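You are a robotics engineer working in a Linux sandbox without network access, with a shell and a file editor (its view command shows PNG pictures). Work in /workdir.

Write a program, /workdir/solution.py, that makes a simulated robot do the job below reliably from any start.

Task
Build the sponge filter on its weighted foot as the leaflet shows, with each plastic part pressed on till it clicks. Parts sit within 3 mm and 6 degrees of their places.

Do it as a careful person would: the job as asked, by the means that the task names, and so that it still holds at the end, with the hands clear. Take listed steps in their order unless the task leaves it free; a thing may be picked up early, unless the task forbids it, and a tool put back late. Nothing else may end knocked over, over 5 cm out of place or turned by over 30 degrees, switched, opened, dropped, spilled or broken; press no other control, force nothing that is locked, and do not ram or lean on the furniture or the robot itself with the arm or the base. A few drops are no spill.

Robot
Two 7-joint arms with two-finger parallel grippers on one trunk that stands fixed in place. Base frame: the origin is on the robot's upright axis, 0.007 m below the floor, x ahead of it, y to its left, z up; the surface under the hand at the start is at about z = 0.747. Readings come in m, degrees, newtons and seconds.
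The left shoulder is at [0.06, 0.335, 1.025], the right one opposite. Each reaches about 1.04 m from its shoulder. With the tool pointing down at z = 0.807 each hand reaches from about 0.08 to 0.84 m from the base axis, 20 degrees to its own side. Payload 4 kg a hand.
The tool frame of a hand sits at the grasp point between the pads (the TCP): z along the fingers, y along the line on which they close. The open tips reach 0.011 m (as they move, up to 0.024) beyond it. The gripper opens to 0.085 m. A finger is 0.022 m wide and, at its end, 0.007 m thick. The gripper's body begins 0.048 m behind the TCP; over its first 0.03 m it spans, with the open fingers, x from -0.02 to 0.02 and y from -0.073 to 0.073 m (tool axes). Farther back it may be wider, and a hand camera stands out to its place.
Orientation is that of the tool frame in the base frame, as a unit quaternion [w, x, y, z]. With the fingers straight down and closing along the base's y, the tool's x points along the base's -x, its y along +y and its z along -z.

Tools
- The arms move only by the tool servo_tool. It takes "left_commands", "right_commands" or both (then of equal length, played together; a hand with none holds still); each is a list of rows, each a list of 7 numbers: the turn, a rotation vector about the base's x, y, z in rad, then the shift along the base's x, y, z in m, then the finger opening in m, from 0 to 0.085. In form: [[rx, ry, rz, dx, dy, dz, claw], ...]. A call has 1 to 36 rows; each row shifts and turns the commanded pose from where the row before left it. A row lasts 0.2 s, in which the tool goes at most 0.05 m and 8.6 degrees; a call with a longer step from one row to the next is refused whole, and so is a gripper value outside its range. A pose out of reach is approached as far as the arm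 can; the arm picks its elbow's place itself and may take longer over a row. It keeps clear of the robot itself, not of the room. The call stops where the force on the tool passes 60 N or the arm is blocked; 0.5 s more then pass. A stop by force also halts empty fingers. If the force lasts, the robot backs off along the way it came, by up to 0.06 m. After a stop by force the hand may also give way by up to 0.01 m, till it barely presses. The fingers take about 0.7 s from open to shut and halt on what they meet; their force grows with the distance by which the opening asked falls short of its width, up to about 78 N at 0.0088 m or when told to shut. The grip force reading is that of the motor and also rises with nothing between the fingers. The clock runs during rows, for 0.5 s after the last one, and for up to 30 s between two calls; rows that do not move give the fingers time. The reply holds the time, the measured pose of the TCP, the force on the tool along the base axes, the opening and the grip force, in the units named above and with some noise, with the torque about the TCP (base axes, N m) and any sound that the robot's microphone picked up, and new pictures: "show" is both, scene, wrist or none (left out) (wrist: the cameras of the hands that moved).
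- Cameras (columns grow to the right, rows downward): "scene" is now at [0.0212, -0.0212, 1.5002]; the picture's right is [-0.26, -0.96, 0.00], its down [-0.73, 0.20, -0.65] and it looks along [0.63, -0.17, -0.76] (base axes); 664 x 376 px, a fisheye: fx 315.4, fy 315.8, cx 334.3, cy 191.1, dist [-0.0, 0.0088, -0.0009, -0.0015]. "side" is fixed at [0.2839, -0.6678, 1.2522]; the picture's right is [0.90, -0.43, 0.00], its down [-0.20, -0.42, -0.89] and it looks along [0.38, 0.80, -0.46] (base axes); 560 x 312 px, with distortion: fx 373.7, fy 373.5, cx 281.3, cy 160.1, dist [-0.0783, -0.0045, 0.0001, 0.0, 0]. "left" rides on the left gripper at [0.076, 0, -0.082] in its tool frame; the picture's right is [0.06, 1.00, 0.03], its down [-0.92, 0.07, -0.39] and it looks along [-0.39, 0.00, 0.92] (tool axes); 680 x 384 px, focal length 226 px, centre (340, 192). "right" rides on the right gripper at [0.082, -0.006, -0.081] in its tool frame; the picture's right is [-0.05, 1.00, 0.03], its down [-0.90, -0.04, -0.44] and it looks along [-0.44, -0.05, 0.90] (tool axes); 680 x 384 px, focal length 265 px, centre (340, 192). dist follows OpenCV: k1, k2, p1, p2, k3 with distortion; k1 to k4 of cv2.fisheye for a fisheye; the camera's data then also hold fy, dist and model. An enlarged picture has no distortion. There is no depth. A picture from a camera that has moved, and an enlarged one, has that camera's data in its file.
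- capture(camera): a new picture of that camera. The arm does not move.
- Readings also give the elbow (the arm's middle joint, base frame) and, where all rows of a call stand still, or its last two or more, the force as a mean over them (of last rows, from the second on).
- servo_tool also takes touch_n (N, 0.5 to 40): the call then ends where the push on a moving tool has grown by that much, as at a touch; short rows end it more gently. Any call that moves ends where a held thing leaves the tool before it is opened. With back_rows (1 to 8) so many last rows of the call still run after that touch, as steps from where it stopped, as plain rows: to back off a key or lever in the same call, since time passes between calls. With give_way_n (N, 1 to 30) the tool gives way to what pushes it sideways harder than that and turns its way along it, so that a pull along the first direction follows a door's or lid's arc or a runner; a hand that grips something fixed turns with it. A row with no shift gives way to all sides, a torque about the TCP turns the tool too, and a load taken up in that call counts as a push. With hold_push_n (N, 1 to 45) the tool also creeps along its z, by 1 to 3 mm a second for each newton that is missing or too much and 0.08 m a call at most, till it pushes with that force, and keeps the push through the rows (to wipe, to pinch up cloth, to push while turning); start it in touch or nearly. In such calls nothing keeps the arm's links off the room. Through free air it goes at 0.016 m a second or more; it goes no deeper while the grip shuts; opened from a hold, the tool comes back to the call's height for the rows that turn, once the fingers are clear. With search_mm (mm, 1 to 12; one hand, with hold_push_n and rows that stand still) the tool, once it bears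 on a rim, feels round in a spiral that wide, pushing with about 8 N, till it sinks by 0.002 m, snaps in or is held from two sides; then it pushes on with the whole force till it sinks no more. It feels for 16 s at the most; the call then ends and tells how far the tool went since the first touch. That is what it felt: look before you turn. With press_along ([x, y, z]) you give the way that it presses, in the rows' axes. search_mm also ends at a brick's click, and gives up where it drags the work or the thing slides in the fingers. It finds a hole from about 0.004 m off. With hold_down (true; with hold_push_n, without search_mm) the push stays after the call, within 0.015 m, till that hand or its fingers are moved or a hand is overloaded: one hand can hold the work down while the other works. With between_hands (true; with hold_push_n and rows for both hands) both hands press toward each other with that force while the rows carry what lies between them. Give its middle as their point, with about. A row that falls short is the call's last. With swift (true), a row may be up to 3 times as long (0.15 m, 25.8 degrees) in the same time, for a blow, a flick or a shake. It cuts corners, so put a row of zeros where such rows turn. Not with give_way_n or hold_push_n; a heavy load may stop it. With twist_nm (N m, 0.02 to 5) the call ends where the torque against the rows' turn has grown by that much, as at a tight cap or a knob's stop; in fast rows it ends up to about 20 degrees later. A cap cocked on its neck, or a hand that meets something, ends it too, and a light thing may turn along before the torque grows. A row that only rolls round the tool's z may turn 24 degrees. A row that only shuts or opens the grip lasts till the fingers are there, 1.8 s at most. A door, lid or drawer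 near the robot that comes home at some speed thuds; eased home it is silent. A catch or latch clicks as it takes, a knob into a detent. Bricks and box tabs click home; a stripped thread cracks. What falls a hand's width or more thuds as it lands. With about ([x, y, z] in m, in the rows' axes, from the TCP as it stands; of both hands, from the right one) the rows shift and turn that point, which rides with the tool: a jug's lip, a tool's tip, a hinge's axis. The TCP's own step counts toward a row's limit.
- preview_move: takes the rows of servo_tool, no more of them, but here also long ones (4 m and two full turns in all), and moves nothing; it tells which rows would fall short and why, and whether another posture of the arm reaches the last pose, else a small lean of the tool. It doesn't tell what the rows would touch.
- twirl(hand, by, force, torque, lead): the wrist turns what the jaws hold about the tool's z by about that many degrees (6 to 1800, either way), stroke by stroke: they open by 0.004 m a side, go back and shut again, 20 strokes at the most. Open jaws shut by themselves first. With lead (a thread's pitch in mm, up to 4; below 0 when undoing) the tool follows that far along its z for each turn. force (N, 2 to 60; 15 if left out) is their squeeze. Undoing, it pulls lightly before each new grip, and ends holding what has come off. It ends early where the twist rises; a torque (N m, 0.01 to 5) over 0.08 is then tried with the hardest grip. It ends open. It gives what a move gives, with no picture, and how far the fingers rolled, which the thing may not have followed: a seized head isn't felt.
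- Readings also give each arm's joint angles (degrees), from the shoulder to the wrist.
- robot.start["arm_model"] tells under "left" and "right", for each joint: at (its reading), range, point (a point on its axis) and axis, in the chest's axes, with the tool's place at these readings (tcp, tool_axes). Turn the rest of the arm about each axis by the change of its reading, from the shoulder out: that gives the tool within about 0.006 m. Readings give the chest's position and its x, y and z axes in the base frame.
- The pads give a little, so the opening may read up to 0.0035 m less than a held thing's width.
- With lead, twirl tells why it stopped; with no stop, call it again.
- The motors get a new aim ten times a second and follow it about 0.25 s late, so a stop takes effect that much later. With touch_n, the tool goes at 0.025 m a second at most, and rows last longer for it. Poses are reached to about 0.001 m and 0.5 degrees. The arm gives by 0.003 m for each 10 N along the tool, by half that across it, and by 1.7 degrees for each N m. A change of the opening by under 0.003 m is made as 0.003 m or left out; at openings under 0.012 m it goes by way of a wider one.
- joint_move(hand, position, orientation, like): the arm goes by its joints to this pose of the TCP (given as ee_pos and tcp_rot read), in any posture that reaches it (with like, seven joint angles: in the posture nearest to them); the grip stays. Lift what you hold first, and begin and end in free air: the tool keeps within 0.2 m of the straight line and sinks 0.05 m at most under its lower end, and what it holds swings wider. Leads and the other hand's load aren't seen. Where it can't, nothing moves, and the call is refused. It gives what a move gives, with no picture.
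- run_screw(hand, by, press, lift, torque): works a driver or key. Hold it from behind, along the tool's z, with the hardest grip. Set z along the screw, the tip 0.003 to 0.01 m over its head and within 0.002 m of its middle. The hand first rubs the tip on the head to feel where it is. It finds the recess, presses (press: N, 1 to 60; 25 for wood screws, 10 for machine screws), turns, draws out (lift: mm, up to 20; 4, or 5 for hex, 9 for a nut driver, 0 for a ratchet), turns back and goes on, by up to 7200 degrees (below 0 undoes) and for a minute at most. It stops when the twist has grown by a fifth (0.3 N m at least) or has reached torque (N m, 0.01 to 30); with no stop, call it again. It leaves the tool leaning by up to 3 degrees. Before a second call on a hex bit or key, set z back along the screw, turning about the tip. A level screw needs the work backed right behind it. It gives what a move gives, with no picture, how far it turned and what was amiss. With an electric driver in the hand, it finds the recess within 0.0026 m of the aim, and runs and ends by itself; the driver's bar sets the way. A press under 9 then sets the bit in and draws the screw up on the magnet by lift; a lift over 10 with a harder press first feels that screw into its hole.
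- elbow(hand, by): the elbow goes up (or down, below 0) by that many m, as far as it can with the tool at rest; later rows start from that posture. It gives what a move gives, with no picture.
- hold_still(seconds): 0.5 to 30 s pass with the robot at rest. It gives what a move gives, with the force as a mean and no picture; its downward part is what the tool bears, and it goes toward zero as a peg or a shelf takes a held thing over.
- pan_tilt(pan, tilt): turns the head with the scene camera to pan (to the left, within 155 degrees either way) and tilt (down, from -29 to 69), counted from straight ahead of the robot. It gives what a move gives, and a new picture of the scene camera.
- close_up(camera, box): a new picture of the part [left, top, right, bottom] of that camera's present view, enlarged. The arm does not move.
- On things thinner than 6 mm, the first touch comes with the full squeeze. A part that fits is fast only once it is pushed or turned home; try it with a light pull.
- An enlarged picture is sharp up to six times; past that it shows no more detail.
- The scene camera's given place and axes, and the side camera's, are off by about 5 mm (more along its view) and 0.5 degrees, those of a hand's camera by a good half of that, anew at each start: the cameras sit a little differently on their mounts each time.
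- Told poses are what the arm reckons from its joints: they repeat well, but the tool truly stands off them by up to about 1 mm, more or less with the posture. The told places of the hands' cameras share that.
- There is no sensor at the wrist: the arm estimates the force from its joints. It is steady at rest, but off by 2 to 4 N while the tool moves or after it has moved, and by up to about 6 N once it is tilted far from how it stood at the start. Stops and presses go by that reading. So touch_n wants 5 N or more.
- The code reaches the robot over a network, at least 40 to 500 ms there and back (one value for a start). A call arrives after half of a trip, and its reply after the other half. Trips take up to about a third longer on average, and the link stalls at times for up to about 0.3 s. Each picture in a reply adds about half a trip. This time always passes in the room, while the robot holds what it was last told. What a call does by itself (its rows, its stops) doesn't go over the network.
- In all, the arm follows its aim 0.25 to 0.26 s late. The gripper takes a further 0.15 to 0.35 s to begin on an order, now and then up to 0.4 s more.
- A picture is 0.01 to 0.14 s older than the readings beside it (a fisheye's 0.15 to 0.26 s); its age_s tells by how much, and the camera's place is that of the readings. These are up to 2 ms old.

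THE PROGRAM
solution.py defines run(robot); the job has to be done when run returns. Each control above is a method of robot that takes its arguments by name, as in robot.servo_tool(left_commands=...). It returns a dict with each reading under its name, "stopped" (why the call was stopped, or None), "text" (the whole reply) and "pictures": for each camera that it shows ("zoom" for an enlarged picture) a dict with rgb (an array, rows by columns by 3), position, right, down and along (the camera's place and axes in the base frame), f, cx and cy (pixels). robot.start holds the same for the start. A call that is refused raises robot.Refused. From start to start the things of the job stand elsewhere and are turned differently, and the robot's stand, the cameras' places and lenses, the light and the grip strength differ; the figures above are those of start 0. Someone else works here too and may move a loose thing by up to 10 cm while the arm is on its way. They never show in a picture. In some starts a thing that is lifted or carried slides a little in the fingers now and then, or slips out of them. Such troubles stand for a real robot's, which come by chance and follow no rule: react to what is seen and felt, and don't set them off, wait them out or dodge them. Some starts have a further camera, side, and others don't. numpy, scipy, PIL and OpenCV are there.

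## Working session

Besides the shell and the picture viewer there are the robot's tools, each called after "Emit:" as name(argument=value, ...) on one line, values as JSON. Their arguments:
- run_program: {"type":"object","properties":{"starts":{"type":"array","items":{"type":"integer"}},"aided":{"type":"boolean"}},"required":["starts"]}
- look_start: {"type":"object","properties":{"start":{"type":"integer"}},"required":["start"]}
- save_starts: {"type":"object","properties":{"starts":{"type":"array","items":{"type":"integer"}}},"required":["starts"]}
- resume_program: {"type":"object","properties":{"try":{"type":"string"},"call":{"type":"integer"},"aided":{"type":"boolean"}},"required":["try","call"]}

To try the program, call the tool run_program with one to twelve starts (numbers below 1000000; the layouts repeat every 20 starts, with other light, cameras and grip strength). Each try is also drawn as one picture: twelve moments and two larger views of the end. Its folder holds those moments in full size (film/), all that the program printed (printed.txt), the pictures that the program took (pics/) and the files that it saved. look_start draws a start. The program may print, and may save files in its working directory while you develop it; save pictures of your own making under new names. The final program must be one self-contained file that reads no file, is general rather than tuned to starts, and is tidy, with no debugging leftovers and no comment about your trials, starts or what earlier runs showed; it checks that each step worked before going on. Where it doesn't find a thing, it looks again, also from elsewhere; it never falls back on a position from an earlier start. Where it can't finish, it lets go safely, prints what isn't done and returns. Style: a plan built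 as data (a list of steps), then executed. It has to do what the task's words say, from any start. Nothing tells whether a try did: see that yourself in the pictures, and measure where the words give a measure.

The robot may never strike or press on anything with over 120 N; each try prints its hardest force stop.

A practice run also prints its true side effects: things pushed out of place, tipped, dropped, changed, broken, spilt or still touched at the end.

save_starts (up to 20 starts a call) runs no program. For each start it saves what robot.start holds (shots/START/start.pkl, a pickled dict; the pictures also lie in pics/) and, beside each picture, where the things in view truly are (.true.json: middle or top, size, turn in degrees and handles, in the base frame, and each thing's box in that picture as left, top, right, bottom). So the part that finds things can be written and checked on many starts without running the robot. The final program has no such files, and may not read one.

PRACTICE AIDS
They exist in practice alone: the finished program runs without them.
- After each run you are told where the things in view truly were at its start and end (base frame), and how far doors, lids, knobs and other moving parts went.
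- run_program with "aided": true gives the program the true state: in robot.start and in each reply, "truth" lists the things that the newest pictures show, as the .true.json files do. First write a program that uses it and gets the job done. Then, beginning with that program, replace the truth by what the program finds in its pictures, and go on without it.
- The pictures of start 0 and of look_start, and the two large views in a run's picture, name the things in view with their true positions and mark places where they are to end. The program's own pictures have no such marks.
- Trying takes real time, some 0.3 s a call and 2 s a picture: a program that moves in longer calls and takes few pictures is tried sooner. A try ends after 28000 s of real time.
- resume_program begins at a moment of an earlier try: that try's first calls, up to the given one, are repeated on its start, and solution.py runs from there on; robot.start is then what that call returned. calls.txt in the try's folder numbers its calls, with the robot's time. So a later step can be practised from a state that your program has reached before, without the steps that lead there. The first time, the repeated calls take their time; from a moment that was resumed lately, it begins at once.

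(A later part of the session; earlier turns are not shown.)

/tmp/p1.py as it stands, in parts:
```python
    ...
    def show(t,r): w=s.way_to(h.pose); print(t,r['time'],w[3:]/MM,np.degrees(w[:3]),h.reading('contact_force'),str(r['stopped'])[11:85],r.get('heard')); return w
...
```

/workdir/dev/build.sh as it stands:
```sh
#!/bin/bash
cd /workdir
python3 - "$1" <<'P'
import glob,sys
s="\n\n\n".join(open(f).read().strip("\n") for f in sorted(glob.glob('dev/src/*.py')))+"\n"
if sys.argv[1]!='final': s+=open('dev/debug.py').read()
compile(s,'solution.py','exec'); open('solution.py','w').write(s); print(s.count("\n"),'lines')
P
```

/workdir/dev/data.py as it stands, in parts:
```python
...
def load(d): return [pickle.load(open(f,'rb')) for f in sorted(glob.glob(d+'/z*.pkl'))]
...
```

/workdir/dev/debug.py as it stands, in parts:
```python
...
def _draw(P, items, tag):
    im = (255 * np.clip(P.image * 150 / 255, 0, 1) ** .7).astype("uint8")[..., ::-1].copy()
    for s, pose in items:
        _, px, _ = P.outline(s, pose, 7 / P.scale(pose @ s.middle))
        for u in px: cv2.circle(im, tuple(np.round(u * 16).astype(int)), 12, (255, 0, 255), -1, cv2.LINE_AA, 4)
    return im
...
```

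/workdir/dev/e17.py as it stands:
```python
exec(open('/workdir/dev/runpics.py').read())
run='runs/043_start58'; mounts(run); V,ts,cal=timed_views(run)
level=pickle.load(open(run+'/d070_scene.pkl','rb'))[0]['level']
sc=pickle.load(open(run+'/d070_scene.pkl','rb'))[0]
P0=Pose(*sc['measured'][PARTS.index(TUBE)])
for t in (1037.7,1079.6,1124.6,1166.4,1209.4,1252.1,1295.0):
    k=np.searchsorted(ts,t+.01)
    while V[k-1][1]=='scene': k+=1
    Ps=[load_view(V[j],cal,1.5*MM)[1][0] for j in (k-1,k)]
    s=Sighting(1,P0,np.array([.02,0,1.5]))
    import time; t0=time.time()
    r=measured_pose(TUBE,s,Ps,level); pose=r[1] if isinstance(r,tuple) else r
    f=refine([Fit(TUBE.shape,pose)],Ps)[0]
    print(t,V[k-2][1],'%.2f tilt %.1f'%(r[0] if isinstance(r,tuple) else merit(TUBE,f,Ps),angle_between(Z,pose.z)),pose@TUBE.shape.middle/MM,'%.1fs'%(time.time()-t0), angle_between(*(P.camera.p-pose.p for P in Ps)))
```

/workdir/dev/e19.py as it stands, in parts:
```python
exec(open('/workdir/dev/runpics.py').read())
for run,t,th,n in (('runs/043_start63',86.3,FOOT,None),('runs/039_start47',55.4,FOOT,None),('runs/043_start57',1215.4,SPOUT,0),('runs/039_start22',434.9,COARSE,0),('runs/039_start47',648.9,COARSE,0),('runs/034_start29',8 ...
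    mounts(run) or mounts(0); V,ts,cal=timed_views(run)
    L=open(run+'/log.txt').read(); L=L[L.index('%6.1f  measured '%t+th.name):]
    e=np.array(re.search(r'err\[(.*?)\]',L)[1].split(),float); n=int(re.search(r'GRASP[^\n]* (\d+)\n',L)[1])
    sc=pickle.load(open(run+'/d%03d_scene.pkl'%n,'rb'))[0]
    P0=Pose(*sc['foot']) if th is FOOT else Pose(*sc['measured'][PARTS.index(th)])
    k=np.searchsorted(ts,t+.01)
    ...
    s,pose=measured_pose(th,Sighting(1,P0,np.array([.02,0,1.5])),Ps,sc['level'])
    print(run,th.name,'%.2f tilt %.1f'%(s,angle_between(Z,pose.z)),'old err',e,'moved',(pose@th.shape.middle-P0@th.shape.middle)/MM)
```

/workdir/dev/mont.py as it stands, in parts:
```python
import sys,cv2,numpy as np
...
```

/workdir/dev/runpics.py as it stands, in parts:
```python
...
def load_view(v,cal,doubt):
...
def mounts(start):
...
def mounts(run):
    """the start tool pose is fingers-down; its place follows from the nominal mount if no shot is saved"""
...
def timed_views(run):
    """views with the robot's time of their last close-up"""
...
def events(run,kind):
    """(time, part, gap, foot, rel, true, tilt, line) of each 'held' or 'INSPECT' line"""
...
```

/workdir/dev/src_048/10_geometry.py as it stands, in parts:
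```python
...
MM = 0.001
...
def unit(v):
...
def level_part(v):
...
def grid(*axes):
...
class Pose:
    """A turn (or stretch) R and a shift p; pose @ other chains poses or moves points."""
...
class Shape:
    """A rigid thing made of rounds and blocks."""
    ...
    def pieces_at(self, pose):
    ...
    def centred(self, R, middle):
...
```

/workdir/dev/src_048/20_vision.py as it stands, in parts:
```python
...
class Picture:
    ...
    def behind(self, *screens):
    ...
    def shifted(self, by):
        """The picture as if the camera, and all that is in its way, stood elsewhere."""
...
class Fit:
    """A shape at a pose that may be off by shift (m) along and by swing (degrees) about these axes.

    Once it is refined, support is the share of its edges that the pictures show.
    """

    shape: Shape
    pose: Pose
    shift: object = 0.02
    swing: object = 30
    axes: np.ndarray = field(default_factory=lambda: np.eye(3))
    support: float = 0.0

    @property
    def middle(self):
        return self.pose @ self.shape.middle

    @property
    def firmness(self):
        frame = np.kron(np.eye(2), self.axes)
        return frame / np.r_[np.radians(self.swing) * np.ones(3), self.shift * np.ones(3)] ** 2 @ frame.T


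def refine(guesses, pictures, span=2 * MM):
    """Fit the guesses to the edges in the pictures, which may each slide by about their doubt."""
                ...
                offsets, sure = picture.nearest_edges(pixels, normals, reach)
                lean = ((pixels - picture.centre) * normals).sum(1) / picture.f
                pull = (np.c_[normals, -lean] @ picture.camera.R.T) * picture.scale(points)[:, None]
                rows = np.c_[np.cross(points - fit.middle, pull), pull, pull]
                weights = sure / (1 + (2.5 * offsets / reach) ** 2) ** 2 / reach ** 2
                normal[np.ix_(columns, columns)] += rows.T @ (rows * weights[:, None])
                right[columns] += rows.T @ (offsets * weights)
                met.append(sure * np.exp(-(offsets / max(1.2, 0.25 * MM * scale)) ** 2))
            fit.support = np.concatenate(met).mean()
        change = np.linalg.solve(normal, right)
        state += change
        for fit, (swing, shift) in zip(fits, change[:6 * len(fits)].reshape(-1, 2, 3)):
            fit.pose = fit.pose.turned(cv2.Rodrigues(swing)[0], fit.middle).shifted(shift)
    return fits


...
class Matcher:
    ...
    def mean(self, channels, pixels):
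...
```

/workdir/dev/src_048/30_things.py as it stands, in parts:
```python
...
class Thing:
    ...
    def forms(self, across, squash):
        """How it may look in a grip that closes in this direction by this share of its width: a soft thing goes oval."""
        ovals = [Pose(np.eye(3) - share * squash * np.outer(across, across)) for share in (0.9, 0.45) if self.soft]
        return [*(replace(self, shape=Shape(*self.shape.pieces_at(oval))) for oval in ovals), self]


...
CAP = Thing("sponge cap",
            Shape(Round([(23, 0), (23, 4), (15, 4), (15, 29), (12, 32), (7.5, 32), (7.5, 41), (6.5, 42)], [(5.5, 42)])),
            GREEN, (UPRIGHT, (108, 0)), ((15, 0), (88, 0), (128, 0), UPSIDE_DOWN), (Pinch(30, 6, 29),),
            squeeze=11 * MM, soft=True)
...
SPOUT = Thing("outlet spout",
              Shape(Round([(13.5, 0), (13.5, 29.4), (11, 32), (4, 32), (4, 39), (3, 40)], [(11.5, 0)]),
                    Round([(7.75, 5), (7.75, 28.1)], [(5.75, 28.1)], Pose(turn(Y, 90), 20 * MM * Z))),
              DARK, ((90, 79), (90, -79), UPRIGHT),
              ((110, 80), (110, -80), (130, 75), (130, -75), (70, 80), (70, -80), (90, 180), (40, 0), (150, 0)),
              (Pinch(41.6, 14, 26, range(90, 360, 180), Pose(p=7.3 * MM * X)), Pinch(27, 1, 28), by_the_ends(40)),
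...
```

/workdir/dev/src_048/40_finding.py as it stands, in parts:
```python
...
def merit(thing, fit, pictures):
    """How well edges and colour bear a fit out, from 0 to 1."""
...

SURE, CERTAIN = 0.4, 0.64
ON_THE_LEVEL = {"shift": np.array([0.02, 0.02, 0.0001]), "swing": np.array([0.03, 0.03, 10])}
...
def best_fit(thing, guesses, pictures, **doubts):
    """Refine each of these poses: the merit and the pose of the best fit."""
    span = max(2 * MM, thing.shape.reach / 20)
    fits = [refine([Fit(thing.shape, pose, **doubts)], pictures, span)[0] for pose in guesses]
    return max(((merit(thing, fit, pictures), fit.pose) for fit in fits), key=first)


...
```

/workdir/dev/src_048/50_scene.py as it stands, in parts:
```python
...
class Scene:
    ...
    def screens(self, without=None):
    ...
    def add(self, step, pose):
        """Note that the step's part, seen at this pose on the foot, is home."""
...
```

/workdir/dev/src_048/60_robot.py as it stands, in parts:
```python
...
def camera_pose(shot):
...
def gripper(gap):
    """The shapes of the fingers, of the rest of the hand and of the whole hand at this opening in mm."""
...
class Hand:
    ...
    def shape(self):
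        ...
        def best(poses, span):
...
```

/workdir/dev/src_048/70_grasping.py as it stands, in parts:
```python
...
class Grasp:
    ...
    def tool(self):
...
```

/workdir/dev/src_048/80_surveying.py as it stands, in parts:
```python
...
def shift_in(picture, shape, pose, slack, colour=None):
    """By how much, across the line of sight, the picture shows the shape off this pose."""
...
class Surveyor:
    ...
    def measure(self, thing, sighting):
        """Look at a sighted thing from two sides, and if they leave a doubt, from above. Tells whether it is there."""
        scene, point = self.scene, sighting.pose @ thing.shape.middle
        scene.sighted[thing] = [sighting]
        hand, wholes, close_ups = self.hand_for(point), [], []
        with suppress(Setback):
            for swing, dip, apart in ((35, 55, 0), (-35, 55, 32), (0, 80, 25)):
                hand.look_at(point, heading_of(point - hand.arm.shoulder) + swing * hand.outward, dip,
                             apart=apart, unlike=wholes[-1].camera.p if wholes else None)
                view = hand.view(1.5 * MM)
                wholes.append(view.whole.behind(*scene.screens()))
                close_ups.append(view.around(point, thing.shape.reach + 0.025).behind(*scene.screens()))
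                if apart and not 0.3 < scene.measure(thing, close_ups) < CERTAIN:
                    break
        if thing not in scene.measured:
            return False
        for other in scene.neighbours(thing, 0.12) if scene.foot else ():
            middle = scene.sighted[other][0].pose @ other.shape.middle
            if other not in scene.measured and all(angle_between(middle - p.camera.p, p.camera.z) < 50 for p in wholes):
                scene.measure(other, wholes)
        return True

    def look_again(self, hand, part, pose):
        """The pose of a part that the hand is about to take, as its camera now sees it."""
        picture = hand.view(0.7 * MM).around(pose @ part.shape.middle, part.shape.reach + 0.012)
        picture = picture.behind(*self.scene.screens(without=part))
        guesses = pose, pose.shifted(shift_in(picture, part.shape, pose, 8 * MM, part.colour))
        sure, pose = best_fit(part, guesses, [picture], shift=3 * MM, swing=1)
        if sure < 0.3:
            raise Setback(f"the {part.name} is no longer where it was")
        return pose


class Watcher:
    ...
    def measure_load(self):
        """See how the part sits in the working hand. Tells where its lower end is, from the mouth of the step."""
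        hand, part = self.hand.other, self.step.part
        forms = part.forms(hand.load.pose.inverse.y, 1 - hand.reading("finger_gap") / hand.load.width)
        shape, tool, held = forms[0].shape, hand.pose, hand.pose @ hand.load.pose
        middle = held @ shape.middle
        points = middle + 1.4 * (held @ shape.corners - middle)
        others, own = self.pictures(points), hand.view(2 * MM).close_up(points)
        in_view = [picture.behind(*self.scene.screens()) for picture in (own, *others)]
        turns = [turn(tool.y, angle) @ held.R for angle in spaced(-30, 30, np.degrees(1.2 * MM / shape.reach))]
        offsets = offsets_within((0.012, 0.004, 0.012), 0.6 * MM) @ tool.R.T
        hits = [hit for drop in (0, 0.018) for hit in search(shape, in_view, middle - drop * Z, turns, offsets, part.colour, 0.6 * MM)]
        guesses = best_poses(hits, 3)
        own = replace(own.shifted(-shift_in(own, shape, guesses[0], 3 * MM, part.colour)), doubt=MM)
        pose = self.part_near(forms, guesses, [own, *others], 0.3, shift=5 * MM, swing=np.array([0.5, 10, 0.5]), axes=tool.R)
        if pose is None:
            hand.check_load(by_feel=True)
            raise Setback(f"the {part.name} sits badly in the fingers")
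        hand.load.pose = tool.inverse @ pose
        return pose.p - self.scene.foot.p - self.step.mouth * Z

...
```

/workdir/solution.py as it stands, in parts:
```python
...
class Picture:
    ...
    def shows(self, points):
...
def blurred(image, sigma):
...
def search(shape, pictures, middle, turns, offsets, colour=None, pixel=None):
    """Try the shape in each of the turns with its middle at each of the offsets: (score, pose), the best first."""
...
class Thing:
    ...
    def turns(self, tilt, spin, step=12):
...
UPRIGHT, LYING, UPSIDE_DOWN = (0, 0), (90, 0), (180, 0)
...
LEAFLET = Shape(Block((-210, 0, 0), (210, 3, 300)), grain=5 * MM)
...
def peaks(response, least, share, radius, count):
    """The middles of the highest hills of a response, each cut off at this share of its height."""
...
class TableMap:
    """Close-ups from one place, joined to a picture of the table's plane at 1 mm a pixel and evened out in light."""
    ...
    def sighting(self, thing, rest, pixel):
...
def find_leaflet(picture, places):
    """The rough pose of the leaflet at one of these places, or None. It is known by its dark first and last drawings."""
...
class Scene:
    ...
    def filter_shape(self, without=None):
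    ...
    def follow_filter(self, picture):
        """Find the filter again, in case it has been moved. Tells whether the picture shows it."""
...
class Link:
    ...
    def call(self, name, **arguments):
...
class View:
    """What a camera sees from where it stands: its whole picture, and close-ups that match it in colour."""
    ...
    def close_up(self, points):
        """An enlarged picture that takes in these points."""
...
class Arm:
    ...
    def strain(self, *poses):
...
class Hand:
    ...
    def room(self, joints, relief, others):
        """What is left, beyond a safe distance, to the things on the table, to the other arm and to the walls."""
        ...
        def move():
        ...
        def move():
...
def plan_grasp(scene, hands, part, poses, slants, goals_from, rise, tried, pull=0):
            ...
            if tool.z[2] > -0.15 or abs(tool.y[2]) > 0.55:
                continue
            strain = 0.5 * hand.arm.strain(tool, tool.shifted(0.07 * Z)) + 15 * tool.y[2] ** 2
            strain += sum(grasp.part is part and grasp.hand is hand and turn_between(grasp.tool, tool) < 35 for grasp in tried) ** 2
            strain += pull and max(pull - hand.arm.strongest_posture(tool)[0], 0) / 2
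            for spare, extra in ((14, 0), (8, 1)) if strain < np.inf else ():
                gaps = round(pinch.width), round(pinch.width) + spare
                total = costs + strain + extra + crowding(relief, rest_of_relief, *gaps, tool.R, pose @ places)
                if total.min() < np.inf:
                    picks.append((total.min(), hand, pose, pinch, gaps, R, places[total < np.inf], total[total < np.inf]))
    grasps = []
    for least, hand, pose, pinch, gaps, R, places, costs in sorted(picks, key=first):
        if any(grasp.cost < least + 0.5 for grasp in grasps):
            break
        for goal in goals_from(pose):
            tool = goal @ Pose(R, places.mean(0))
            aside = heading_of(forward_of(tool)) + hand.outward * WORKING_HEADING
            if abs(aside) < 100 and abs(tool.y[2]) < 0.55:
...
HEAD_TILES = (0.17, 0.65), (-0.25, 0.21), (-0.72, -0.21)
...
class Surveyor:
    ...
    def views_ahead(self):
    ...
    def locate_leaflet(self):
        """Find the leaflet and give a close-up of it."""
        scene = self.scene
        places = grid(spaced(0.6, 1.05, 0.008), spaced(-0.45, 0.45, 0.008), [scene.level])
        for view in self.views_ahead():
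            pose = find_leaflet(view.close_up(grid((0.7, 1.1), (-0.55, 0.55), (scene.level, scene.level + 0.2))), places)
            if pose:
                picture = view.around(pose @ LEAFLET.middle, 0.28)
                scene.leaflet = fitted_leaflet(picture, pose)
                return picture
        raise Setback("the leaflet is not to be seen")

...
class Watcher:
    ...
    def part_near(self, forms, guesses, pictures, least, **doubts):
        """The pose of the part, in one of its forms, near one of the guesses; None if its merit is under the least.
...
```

View /workdir/v/a.png

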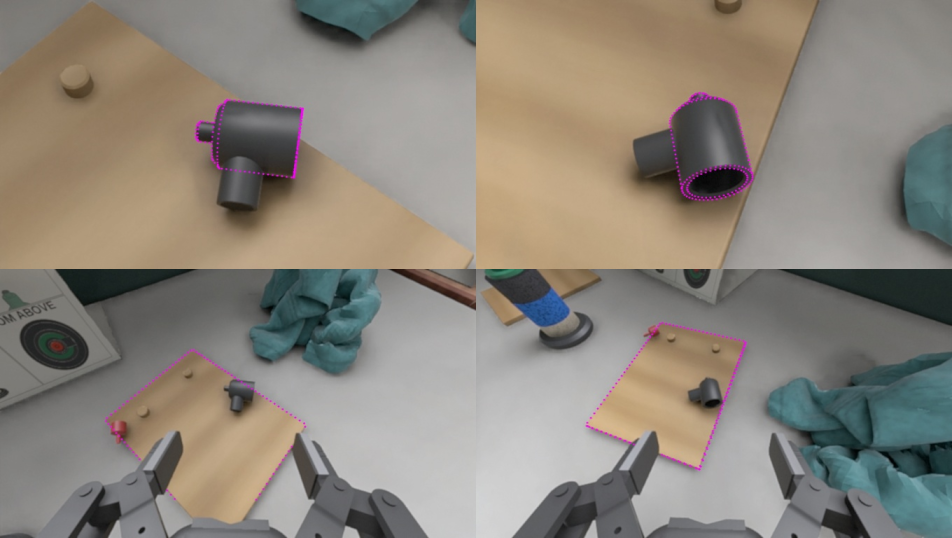

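View /workdir/v/b.png

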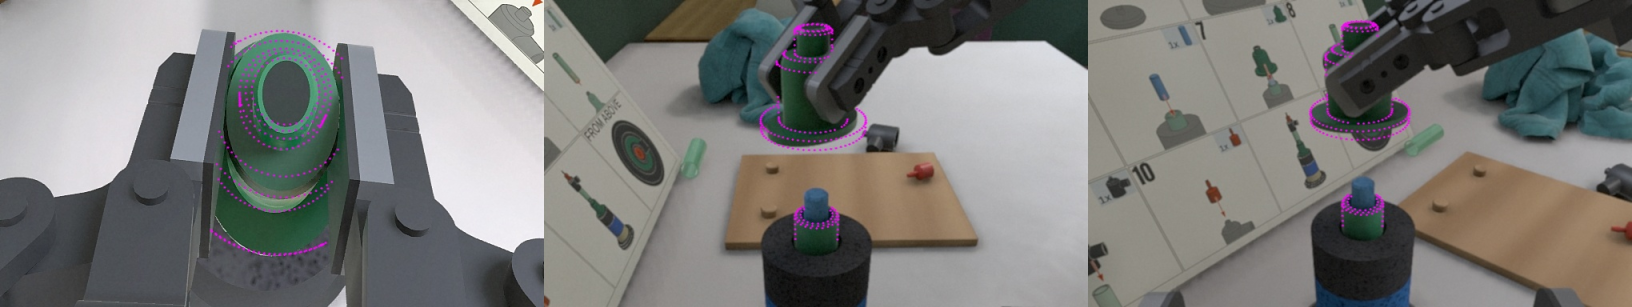

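```bash
cd /workdir && cat > dev/e18.py <<'EOF'
exec(open('/workdir/dev/runpics.py').read())
for run in ('runs/048_start56','runs/048_start64'):
    mounts(run); V,ts,cal=timed_views(run); seen=set()
    for t,part,gap,foot,rel,true,tilt,l in events(run,'held'):
        if part is not CAP or part in seen or 'NONE' in l: continue
        seen.add(part); print(l[:150])
        k=np.searchsorted(ts,t+.01)+1; c=V[k]; tool=camera_pose(json.load(open(c[2]+'.json')))@MOUNT[c[1]].inverse
        Ps=[load_view(V[j],cal,2*MM)[1][-1].behind((gripper(round(gap))[2],tool)) for j in (k-2,k-1,k)]
        Ps[2]=replace(Ps[2],screens=Ps[2].screens[1:])
        across=unit(level_part(tool.y)); along=np.cross(across,Z); s=1-gap/part.pinches[0].width
        res=[]
        for a,b,cz in grid((.6,.8,1,1.2),(-.3,-.15,0,.15,.3),(-.4,-.2,0,.2)):
            sh=Shape(*part.shape.pieces_at(Pose(np.eye(3)+s*(b*np.outer(along,along)-a*np.outer(across,across)+cz*np.outer(Z,Z)))))
            P0=sh.centred(np.eye(3),foot+rel+part.shape.middle)
            Qs=[P.shifted(-shift_in(P,sh,P0,6*MM,part.colour)) for P in Ps]
            f=refine([Fit(sh,P0,5*MM,3)],Qs)[0]; res.append((f.support,a,b,cz,sh,f.pose,Qs))
        res.sort(key=first,reverse=True); print(gap,[np.round(r[:4],2).tolist() for r in res[:6]])
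        _,_,_,_,sh,pose,Qs=res[0]
        from solution import _draw
        cv2.imwrite('v/c%s.png'%run[-2:],np.hstack([cv2.resize(_draw(P,[(sh,refine([Fit(sh,pose,5*MM,.01)],[P])[0].pose)],''),(680,384))[:,150:530] for P in Qs]))
EOF
OMP_NUM_THREADS=1 python3 dev/e18.py; python3 dev/mont.py v/b.png 1 1.4 1 v/c56.png v/c64.png
```

```text
 982.5  held  0.37 sup [70. 72.] d [ 0.4  0.6 -0.7] [-0.   0.2  0. ] rel [  2.5   0.2 161.4] TRUE[  3.   0. 162.] 0 foot[0.622, 0.176, 0.744] 0 gap 21
21.6 [[0.66, 1.0, 0.0, 0.0], [0.62, 0.8, 0.0, 0.0], [0.6, 1.2, 0.0, 0.0], [0.6, 1.0, -0.15, 0.0], [0.58, 0.8, -0.15, 0.0], [0.58, 0.6, 0.0, 0.0]]
 912.1  held  0.39 sup [65. 71.] d [0.2 0.1 0.1] [-0.6  0.   0.7] rel [  1.5   0.7 161.7] TRUE[  2.   0. 161.] 1 foot[0.735, -0.23, 0.756] 0 gap 22.1 
22.1 [[0.63, 1.0, 0.0, 0.0], [0.62, 1.2, 0.0, 0.0], [0.61, 0.8, 0.0, 0.0], [0.61, 1.2, -0.15, -0.2], [0.61, 1.0, -0.15, -0.2], [0.6, 0.8, -0.15, -0.2]]
```

View /workdir/v/b.png

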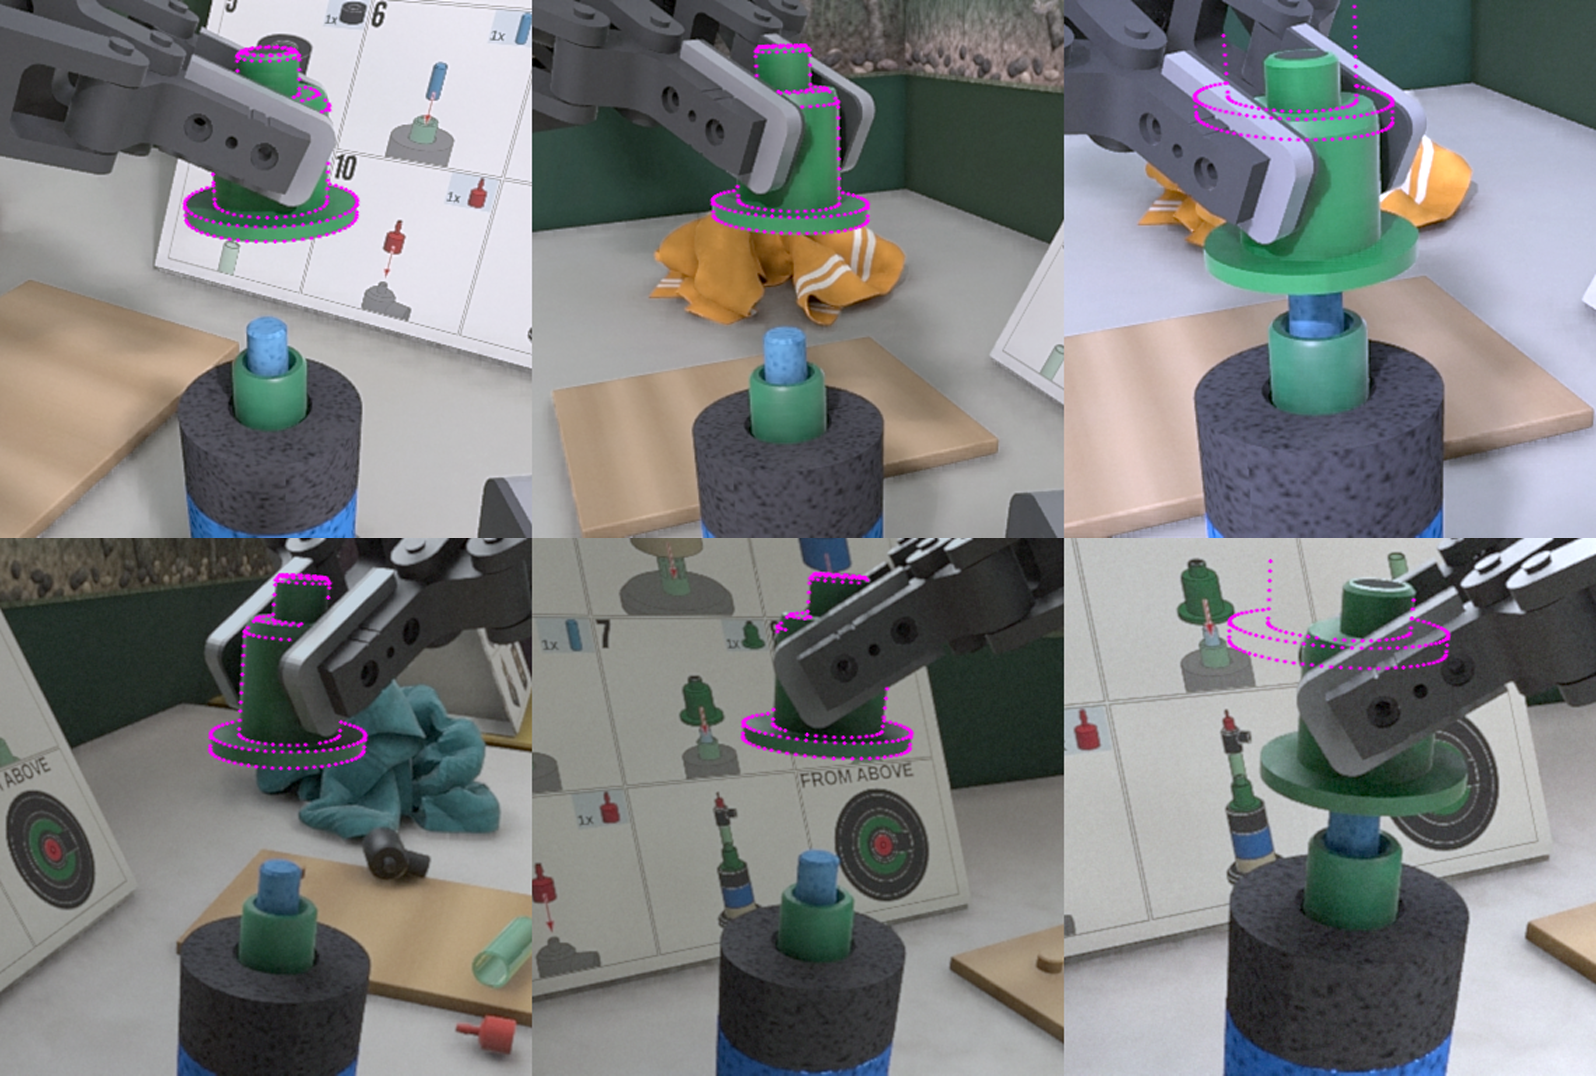

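```bash
cd /workdir && python3 - <<'EOF'
import sys; sys.path.insert(0,'/workdir/dev'); from ed import *
sub(30,"for share in (0.9, 0.45)","for share in (1, 0.5)")
sub(20,"    Once it is refined, support is the share of its edges that the pictures show.","    Once it is refined, extent is how many points of its edges are in view, and support the share of them that show.")
sub(20,"    support: float = 0.0\n","    support: float = 0.0\n    extent: int = 0\n")
sub(20,"            fit.support = np.concatenate(met).mean()\n","            fit.support, fit.extent = np.concatenate(met).mean(), sum(map(len, met))\n")
sub(40,'''    """Refine each of these poses: the merit and the pose of the best fit."""''','''    """Refine each of these poses: the merit and the pose of the fit that accounts for the most edges beyond chance."""''')
sub(40,'''    return max(((merit(thing, fit, pictures), fit.pose) for fit in fits), key=first)
''','''    best = max(fits, key=lambda fit: (merit(thing, fit, pictures) - CHANCE) * fit.extent)
    return merit(thing, best, pictures), best.pose
''')
sub(40,"SURE, CERTAIN = 0.4, 0.64","CHANCE, LIKELY, SURE, CERTAIN = 0.25, 0.3, 0.4, 0.64")
sub(80,"not 0.3 < scene.measure","not LIKELY < scene.measure")
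sub(80,"if sure < 0.3:","if sure < LIKELY:")
sub(80,"[own, *others], 0.3,","[own, *others], LIKELY,")
sub('/workdir/dev/e19.py',"(('runs/043_start63'","(('runs/048_start74',1131.8,SPOUT,0),('runs/048_start74',1183.4,SPOUT,0),('runs/048_start74',1238.7,SPOUT,0),('runs/043_start63'")
sub('/workdir/dev/e19.py',"'old err'","pose.x*10,'old err'")
EOF
dev/build.sh; OMP_NUM_THREADS=1 python3 dev/e19.py & OMP_NUM_THREADS=1 python3 dev/e17.py; wait; cat dev/e10.py | cut -c1-250
```

```text
2251 lines
1037.7 scene 0.55 tilt 82.9 [ 776.7 -273.7  765. ] 1.5s 34.93275144702668
1079.6 scene 0.58 tilt 80.9 [ 776.4 -273.7  765.4] 1.4s 34.74489650862878
1124.6 scene 0.75 tilt 89.2 [ 776.8 -274.3  764.7] 1.5s 35.76182091488121
1166.4 scene 0.68 tilt 89.2 [ 777.2 -274.2  764.5] 1.5s 35.56422033573687
1209.4 scene 0.57 tilt 88.5 [ 774.8 -273.5  767.6] 1.5s 35.774901556139966
1252.1 scene 0.62 tilt 88.1 [ 777.  -274.3  764.5] 1.5s 35.4615468820398
1295.0 scene 0.68 tilt 89.1 [ 777.2 -274.3  764.5] 1.5s 35.76536209054658
runs/048_start74 outlet spout 0.67 tilt 89.6 [-7.1  6.8 -1.9] old err [ 5.6 -5.1  1.1] moved [ 0.1  0.  -5.9]
runs/048_start74 outlet spout 0.67 tilt 89.7 [-7.2  6.8 -1.8] old err [ 5.4 -4.2  0.7] moved [ 0.1  0.  -6.2]
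runs/048_start74 outlet spout 0.65 tilt 89.6 [-7.   6.9 -1.8] old err [ 5.1 -5.1  0.5] moved [ 0.1  0.  -6.4]
runs/043_start63 weighted foot 0.76 tilt 0.0 [10. -0. -0.] old err [-2.1 -2.4  3.5] moved [ 1.9  0.6 -2.9]
runs/039_start47 weighted foot 0.76 tilt 0.2 [10.  0.  0.] old err [-1.2  2.4  4.3] moved [ 1.2 -1.4 -3.3]
runs/043_start57 outlet spout 0.73 tilt 121.6 [ 8.8 -3.7 -3.1] old err [-3.9  3.8 -1.6] moved [-2.4 -0.5 -0.4]
runs/039_start22 coarse sponge 0.48 tilt 85.2 [ -0.    0.8 -10. ] old err [-0.9  4.6 -1.7] moved [ 1.  -2.5 -7.7]
runs/039_start47 coarse sponge 0.74 tilt 89.9 [ -0.1   0.1 -10. ] old err [ 0.8  3.4 -0.8] moved [-0.4 -1.1 -4.7]
runs/034_start29 slotted core 0.66 tilt 0.2 [10.  -0.1 -0. ] old err [0.2 1.  2. ] moved [-0.1 -0.3  0.8]
exec(open('/workdir/dev/fake.py').read())
r,b,part=fake('runs/039_start39/d083_scene.pkl'); sc=b.scene
p=sc.measured[CAP]; print(p.p/MM,p.z,sc.foot.p/MM,sc.level)
def pick(g): print('  grasp',g.part.name,g.hand.side,'%.1f'%g.cost,g.width,g.opening,g.tool.z,g.tool.y,g.hold.inverse.p/MM); raise Setback('ok')
b.pick=pick
for pin in (Pinch(30,6,29),),(Pinch(46,-1,5),),(by_the_ends(42),),(Pinch(15,32,41),):
    CAP.pinches=pin
    print(pin[0].width, b.mounting_grasp(build_plan(RINGS)[5],b.hands,alike_poses(CAP,p)) is not None)
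    with suppress(Setback): b.move_aside([CAP])
```

```bash
cd /workdir; cat dev/build.sh; dev/build.sh final && cat > dev/unused.py <<'EOF'
import ast,re,collections
s=open('/workdir/solution.py').read(); T=ast.parse(s)
loads=collections.Counter()
for n in ast.walk(T):
    if isinstance(n,ast.Name) and isinstance(n.ctx,ast.Load): loads[n.id]+=1
    if isinstance(n,ast.Attribute) and isinstance(n.ctx,ast.Load): loads[n.attr]+=1
    if isinstance(n,ast.Constant) and isinstance(n.value,str) and n.value.isidentifier(): loads[n.value]+=1
for n in ast.walk(T):
    names=[]
    if isinstance(n,(ast.FunctionDef,ast.ClassDef)): names=[n.name]
    if isinstance(n,ast.Name) and isinstance(n.ctx,ast.Store): names=[n.id]
    if isinstance(n,ast.Attribute) and isinstance(n.ctx,ast.Store): names=[n.attr]
    if isinstance(n,(ast.Import,ast.ImportFrom)): names=[a.asname or a.name for a in n.names]
    for k in names:
        if not loads[k] and not k.startswith('_'): print('unused',k,n.lineno)
    if isinstance(n,ast.FunctionDef):
        used={m.id for m in ast.walk(n) if isinstance(m,ast.Name) and isinstance(m.ctx,ast.Load)}
        for k in [a.arg for a in n.args.args]+[m.id for m in ast.walk(n) if isinstance(m,ast.Name) and isinstance(m.ctx,ast.Store)]:
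            if k not in used and k not in('self','_'): print('unused local',k,n.name,n.lineno)
L=s.split('\n'); print(len(L),'lines; over 120:',sum(len(l)>120 for l in L),'max',max(map(len,L)))
for i,l in enumerate(L):
    if len(l)>124: print(i+1,len(l),l.strip()[:70])
print([l for l in L if re.search(r'truth|open\(|pickle|start \d|trial|debug',l)])
EOF
python3 dev/unused.py; head -12 solution.py
```

```text
#!/bin/bash
cd /workdir
python3 - "$1" <<'P'
import glob,sys
s="\n\n\n".join(open(f).read().strip("\n") for f in sorted(glob.glob('dev/src/*.py')))+"\n"
if sys.argv[1]!='final': s+=open('dev/debug.py').read()
compile(s,'solution.py','exec'); open('solution.py','w').write(s); print(s.count("\n"),'lines')
P
2144 lines
unused run 2129
unused local eye edges 167
2145 lines; over 120: 34 max 135
250 129 return replace(self, camera=self.camera.shifted(by), screens=[(shape, 
834 125 hits = search(LEAFLET, [picture], rough @ LEAFLET.middle, turns, offse
962 126 gaps = {other: np.linalg.norm(level_part(seen[0].pose @ other.shape.sk
1189 132 (-20, 20, max(half + 31, 62), -95, -48), (-38, 38, 43, -160, -70), (-4
1272 128 """For lines of sight to the point round this heading and dip: their c
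1285 126 """Bring the camera to see the point, best so many degrees apart from 
1391 130 """Turn all joints evenly to this posture, in halves if the arc is too
1607 132 strain += sum(grasp.part is part and grasp.hand is hand and turn_betwe
1676 127 return View(self.link, "scene", self.head_correction, self.scene.bare,
1697 126 """Sightings of the wanted thing: twice from the head, which notes all
1701 125 table = TableMap([view.close_up(grid((0.4, 0.7, 1.0), tile, [scene.lev
1776 129 if not scene.follow_filter(replace(view.whole.behind(*held), doubt=MM)
1815 135 hits = [hit for drop in (0, 0.018) for hit in search(shape, in_view, m
1818 128 pose = self.part_near(forms, guesses, [own, *others], LIKELY, shift=5 
1833 135 hits = [search(shape, in_view, scene.foot @ shape.middle + height * Z,
['        def is_open(a, b):', '        if is_open(0, 1):', '            shut = next((leg for leg in zip(chain, chain[1:]) if not is_open(*leg)), None)']
import copy
import itertools
from contextlib import suppress
from dataclasses import dataclass, field, replace
from functools import cache, cached_property
from operator import attrgetter, itemgetter

import cv2
import numpy as np
from scipy.linalg import block_diag
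from scipy.sparse.csgraph import dijkstra
from scipy.spatial import KDTree
```

```bash
cd /workdir && cp solution.py /tmp/before.py && awk 'length>120{print FILENAME":"FNR": "$0}' dev/src/*.py | sed 's/dev.src.//; s/_[a-z]*.py//'
```

```text
20:30:         return replace(self, camera=self.camera.shifted(by), screens=[(shape, pose.shifted(by)) for shape, pose in self.screens])
30:47:         """How it may look in a grip that closes in this direction by this share of its width: a soft thing goes oval."""
30:86: INLET = Thing("air inlet", Shape(Round([(8, 0), (8, 13), (4, 15), (2.2, 15), (2.2, 20), (2.8, 20), (1.9, 26)], [(5.2, 0)])),
40:41:                         Pose(np.c_[-Y, -X, -Z], eye), (eye[2] - level) / MM, np.array([left - eye[1], far - eye[0]]) / MM)
40:59:         small = cv2.resize(self.chart.image * self.open[..., None], None, fx=0.125, fy=0.125, interpolation=cv2.INTER_AREA)
40:85:         return peaks(blurred(response, 0.7) * (depth_in(self.open) > 10)[::2, ::2], 0.3, 0.7, thing.shape.radius / MM, 2)
40:93:         return sorted((max((self.sighting(thing, rest, 2 * spot) for rest in thing.rests), key=score) for spot in spots),
40:195:     """The rough pose of the leaflet at one of these places, or None. It is known by its dark first and last drawings."""
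40:211:     hits = search(LEAFLET, [picture], rough @ LEAFLET.middle, turns, offsets_within((0.03, 0.03, 0), 2 * MM), pixel=2.5 * MM)
50:61:         return [(shape, pose) for shape, pose in ((self.filter_shape(without), self.foot), (LEAFLET, self.leaflet)) if pose]
50:113:         gaps = {other: np.linalg.norm(level_part(seen[0].pose @ other.shape.skin - middle), axis=1).min() - thing.shape.radius
60:187:             (-20, 20, max(half + 31, 62), -95, -48), (-38, 38, 43, -160, -70), (-46, 46, 46, -310, -150), (-53, -38, 18, -125, -88),
60:270:         """For lines of sight to the point round this heading and dip: their cost, their direction and a tool pose with room."""
60:283:         """Bring the camera to see the point, best so many degrees apart from the eye unlike or else from a view to follow."""
60:295:         """Make sure that the part is still held. A soft one has to be squashed to be felt, so it is first looked for."""
60:389:         """Turn all joints evenly to this posture, in halves if the arc is too wide for one move. Tells whether they got there."""
60:434:         """Shut the fingers on the part. They don't stop exactly, so on a sponge they try anew till its squeeze is right."""
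60:496:         """Pull the held part up off its seat at the point, while the other hand holds the rest down, each with its force.
60:509:         reply = self.link.call("servo_tool", **{f"{self.side}_commands": pulling, f"{self.other.side}_commands": holding})
70:74:     """The best grasp that takes the part from one of these poses to one of its goals, entered from this far above; or None.
70:87:             strain += sum(grasp.part is part and grasp.hand is hand and turn_between(grasp.tool, tool) < 35 for grasp in tried) ** 2
70:93:                     picks.append((total.min(), hand, pose, pinch, gaps, R, places[total < np.inf], total[total < np.inf]))
70:108:                     if grasp.cost + hand.arm.strain(grasp.tool, grasp.tool.shifted(0.07 * Z), goal @ grasp.hold) < np.inf:
80:44:         return View(self.link, "scene", self.head_correction, self.scene.bare, screens=self.hands[0].screens(), doubt=0.7 * MM)
80:57:             pose = find_leaflet(view.close_up(grid((0.7, 1.1), (-0.55, 0.55), (scene.level, scene.level + 0.2))), places)
80:65:         """Sightings of the wanted thing: twice from the head, which notes all else too, then from one place after another."""
80:69:             table = TableMap([view.close_up(grid((0.4, 0.7, 1.0), tile, [scene.level])) for tile in HEAD_TILES], scene.level)
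80:131:     """A free hand that looks on at a step from across the heading of the working hand, and keeps off that hand's way."""
80:139:         """Go where the filter is in view, see that it stands where it did, and bring the view to agree with its place."""
80:144:         if not scene.follow_filter(replace(view.whole.behind(*held), doubt=MM)) or np.linalg.norm(scene.foot.p - before) > 0.012:
80:148:         view.correction = view.correction.shifted(scene.foot.p - refine([Fit(shape, rough, MM, 0.01)], [picture])[0].pose.p)
80:183:         hits = [hit for drop in (0, 0.018) for hit in search(shape, in_view, middle - drop * Z, turns, offsets, part.colour, 0.6 * MM)]
80:186:         pose = self.part_near(forms, guesses, [own, *others], LIKELY, shift=5 * MM, swing=np.array([0.5, 10, 0.5]), axes=tool.R)
80:201:         hits = [search(shape, in_view, scene.foot @ shape.middle + height * Z, part.turns(*UPRIGHT), offsets, part.colour, 0.6 * MM)[0]
```

```bash
cd /workdir && python3 - <<'EOF'
import sys,glob; sys.path.insert(0,'/workdir/dev'); from ed import *
def brk(k,ident,at):
    """break the long line that holds ident before `at`, aligned with the open bracket"""
    f=glob.glob('/workdir/dev/src/%d_*.py'%k)[0]; L=open(f).read().split('\n')
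    i=[j for j,l in enumerate(L) if ident in l and len(l)>120]; assert len(i)==1,(k,ident,i)
    l=L[i[0]]; p=l.rindex(at); st=[]
    for j,c in enumerate(l[:p]):
        if c in '([{': st.append(j)
        if c in ')]}' and st: st.pop()
    ind=st[-1]+1 if st else len(l)-len(l.lstrip())
    L[i[0]]=l[:p].rstrip()+'\n'+' '*ind+l[p:]; open(f,'w').write('\n'.join(L))
brk(20,'camera.shifted(by)','screens=[')
sub(30,"How it may look in a grip that closes in this direction by this share of its width: a soft thing goes oval.","How it may look when squashed in this direction by this share of its width: a soft thing goes oval.")
brk(30,'INLET = ','Shape(')
brk(40,'Pose(np.c_[-Y, -X, -Z], eye)','np.array([left')
brk(40,'small = cv2','interpolation')
brk(40,'return peaks(blurred(response','0.3, 0.7')
sub(40,'''        return sorted((max((self.sighting(thing, rest, 2 * spot) for rest in thing.rests), key=score) for spot in spots),
                      key=score, reverse=True)''','''        found = [max((self.sighting(thing, rest, 2 * spot) for rest in thing.rests), key=score) for spot in spots]
        return sorted(found, key=score, reverse=True)''')
sub(40,"The rough pose of the leaflet at one of these places, or None. It is known by its dark first and last drawings.","The rough pose of the leaflet, known by its dark first and last drawings, at one of these places; or None.")
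brk(40,'hits = search(LEAFLET','pixel=')
sub(50,'''        return [(shape, pose) for shape, pose in ((self.filter_shape(without), self.foot), (LEAFLET, self.leaflet)) if pose]''','''        tall = (self.filter_shape(without), self.foot), (LEAFLET, self.leaflet)
        return [(shape, pose) for shape, pose in tall if pose]''')
brk(50,'gaps = {other','- thing.shape.radius')
sub(60,''' (-46, 46, 46, -310, -150), (-53, -38, 18, -125, -88),
            (68,''',''' (-46, 46, 46, -310, -150),
            (-53, -38, 18, -125, -88), (68,''')
sub(60,"For lines of sight to the point round this heading and dip: their cost, their direction and a tool pose with room.","The cost, the direction and a free tool pose of lines of sight to the point round this heading and dip.")
sub(60,'''Bring the camera to see the point, best so many degrees apart from the eye unlike or else from a view to follow."""''','''Bring the camera to see the point.

        The view is best so many degrees apart from that of the eye unlike or, without one, from a view to follow.
        """''')
sub(60,"Make sure that the part is still held. A soft one has to be squashed to be felt, so it is first looked for.","Make sure that the part is still held. A soft one is first looked for, as to feel it is to squash it.")
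sub(60,"Turn all joints evenly to this posture, in halves if the arc is too wide for one move. Tells whether they got there.","Turn all joints evenly to this posture, in halves if the arc is too wide. Tells whether they got there.")
sub(60,"Shut the fingers on the part. They don't stop exactly, so on a sponge they try anew till its squeeze is right.","Shut the fingers on the part. A sponge's bore narrows in them, so they try anew till the squeeze is right.")
sub(60,"Pull the held part up off its seat at the point, while the other hand holds the rest down, each with its force.","Pull the held part up off its seat at the point while the other hand holds the rest down, with these forces.")
sub(60,'''        reply = self.link.call("servo_tool", **{f"{self.side}_commands": pulling, f"{self.other.side}_commands": holding})''','''        commands = {f"{self.side}_commands": pulling, f"{self.other.side}_commands": holding}
        reply = self.link.call("servo_tool", **commands)''')
sub(70,"The best grasp that takes the part from one of these poses to one of its goals, entered from this far above; or None.","The best grasp, or None, to take the part from one of these poses to a goal that it enters from this far above.")
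brk(70,'strain += sum(','for grasp in tried')
sub(70,'''                if total.min() < np.inf:
                    picks.append((total.min(), hand, pose, pinch, gaps, R, places[total < np.inf], total[total < np.inf]))''','''                if (free := total < np.inf).any():
                    picks.append((total.min(), hand, pose, pinch, gaps, R, places[free], total[free]))''')
sub(70,'''                    if grasp.cost + hand.arm.strain(grasp.tool, grasp.tool.shifted(0.07 * Z), goal @ grasp.hold) < np.inf:''','''                    way = grasp.tool, grasp.tool.shifted(0.07 * Z), goal @ grasp.hold
                    if grasp.cost + hand.arm.strain(*way) < np.inf:''')
brk(80,'return View(self.link, "scene"','screens=')
sub(80,'''        for view in self.views_ahead():
            pose = find_leaflet(view.close_up(grid((0.7, 1.1), (-0.55, 0.55), (scene.level, scene.level + 0.2))), places)''','''        far_side = grid((0.7, 1.1), (-0.55, 0.55), (scene.level, scene.level + 0.2))
        for view in self.views_ahead():
            pose = find_leaflet(view.close_up(far_side), places)''')
sub(80,"Sightings of the wanted thing: twice from the head, which notes all else too, then from one place after another.","Sightings of the wanted thing: twice from the head, which notes all else too, then from the hands.")
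sub(80,'''            table = TableMap([view.close_up(grid((0.4, 0.7, 1.0), tile, [scene.level])) for tile in HEAD_TILES], scene.level)''','''            tiles = [view.close_up(grid((0.4, 0.7, 1.0), tile, [scene.level])) for tile in HEAD_TILES]
            table = TableMap(tiles, scene.level)''')
sub(80,"A free hand that looks on at a step from across the heading of the working hand, and keeps off that hand's way.","A free hand that looks on at a step from across the heading of the working hand, and keeps off its way.")
sub(80,"Go where the filter is in view, see that it stands where it did, and bring the view to agree with its place.","Go where the filter is in view, see that it stands where it did, and make the view agree with its place.")
sub(80,'''        if not scene.follow_filter(replace(view.whole.behind(*held), doubt=MM)) or np.linalg.norm(scene.foot.p - before) > 0.012:''','''        seen = scene.follow_filter(replace(view.whole.behind(*held), doubt=MM))
        if not seen or np.linalg.norm(scene.foot.p - before) > 0.012:''')
sub(80,'''        view.correction = view.correction.shifted(scene.foot.p - refine([Fit(shape, rough, MM, 0.01)], [picture])[0].pose.p)''','''        fit = refine([Fit(shape, rough, MM, 0.01)], [picture])[0]
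        view.correction = view.correction.shifted(scene.foot.p - fit.pose.p)''')
brk(80,'for drop in (0, 0.018)','for hit in search')
brk(80,'pose = self.part_near(forms','shift=5')
brk(80,'part.turns(*UPRIGHT)','offsets, part.colour')
sub(10,"import copy\n",'''"""Builds the sponge filter on its weighted foot, as the leaflet shows.

The plan is a list of steps (build_plan). For each step the part is found from the head and measured with a hand's
camera. One hand takes it and brings it in line with the filter while the other looks on. It is then pressed home, and
counts as done once it is seen in its place and, if it is a plastic part, was heard to click.
"""

import copy
''')
EOF
dev/build.sh final; python3 dev/unused.py; awk 'length>120' solution.py; cp -r dev/src dev/src_049
```

```text
2173 lines
unused run 2158
unused local eye edges 174
2174 lines; over 120: 0 max 120
['        def is_open(a, b):', '        if is_open(0, 1):', '            shut = next((leg for leg in zip(chain, chain[1:]) if not is_open(*leg)), None)']
```

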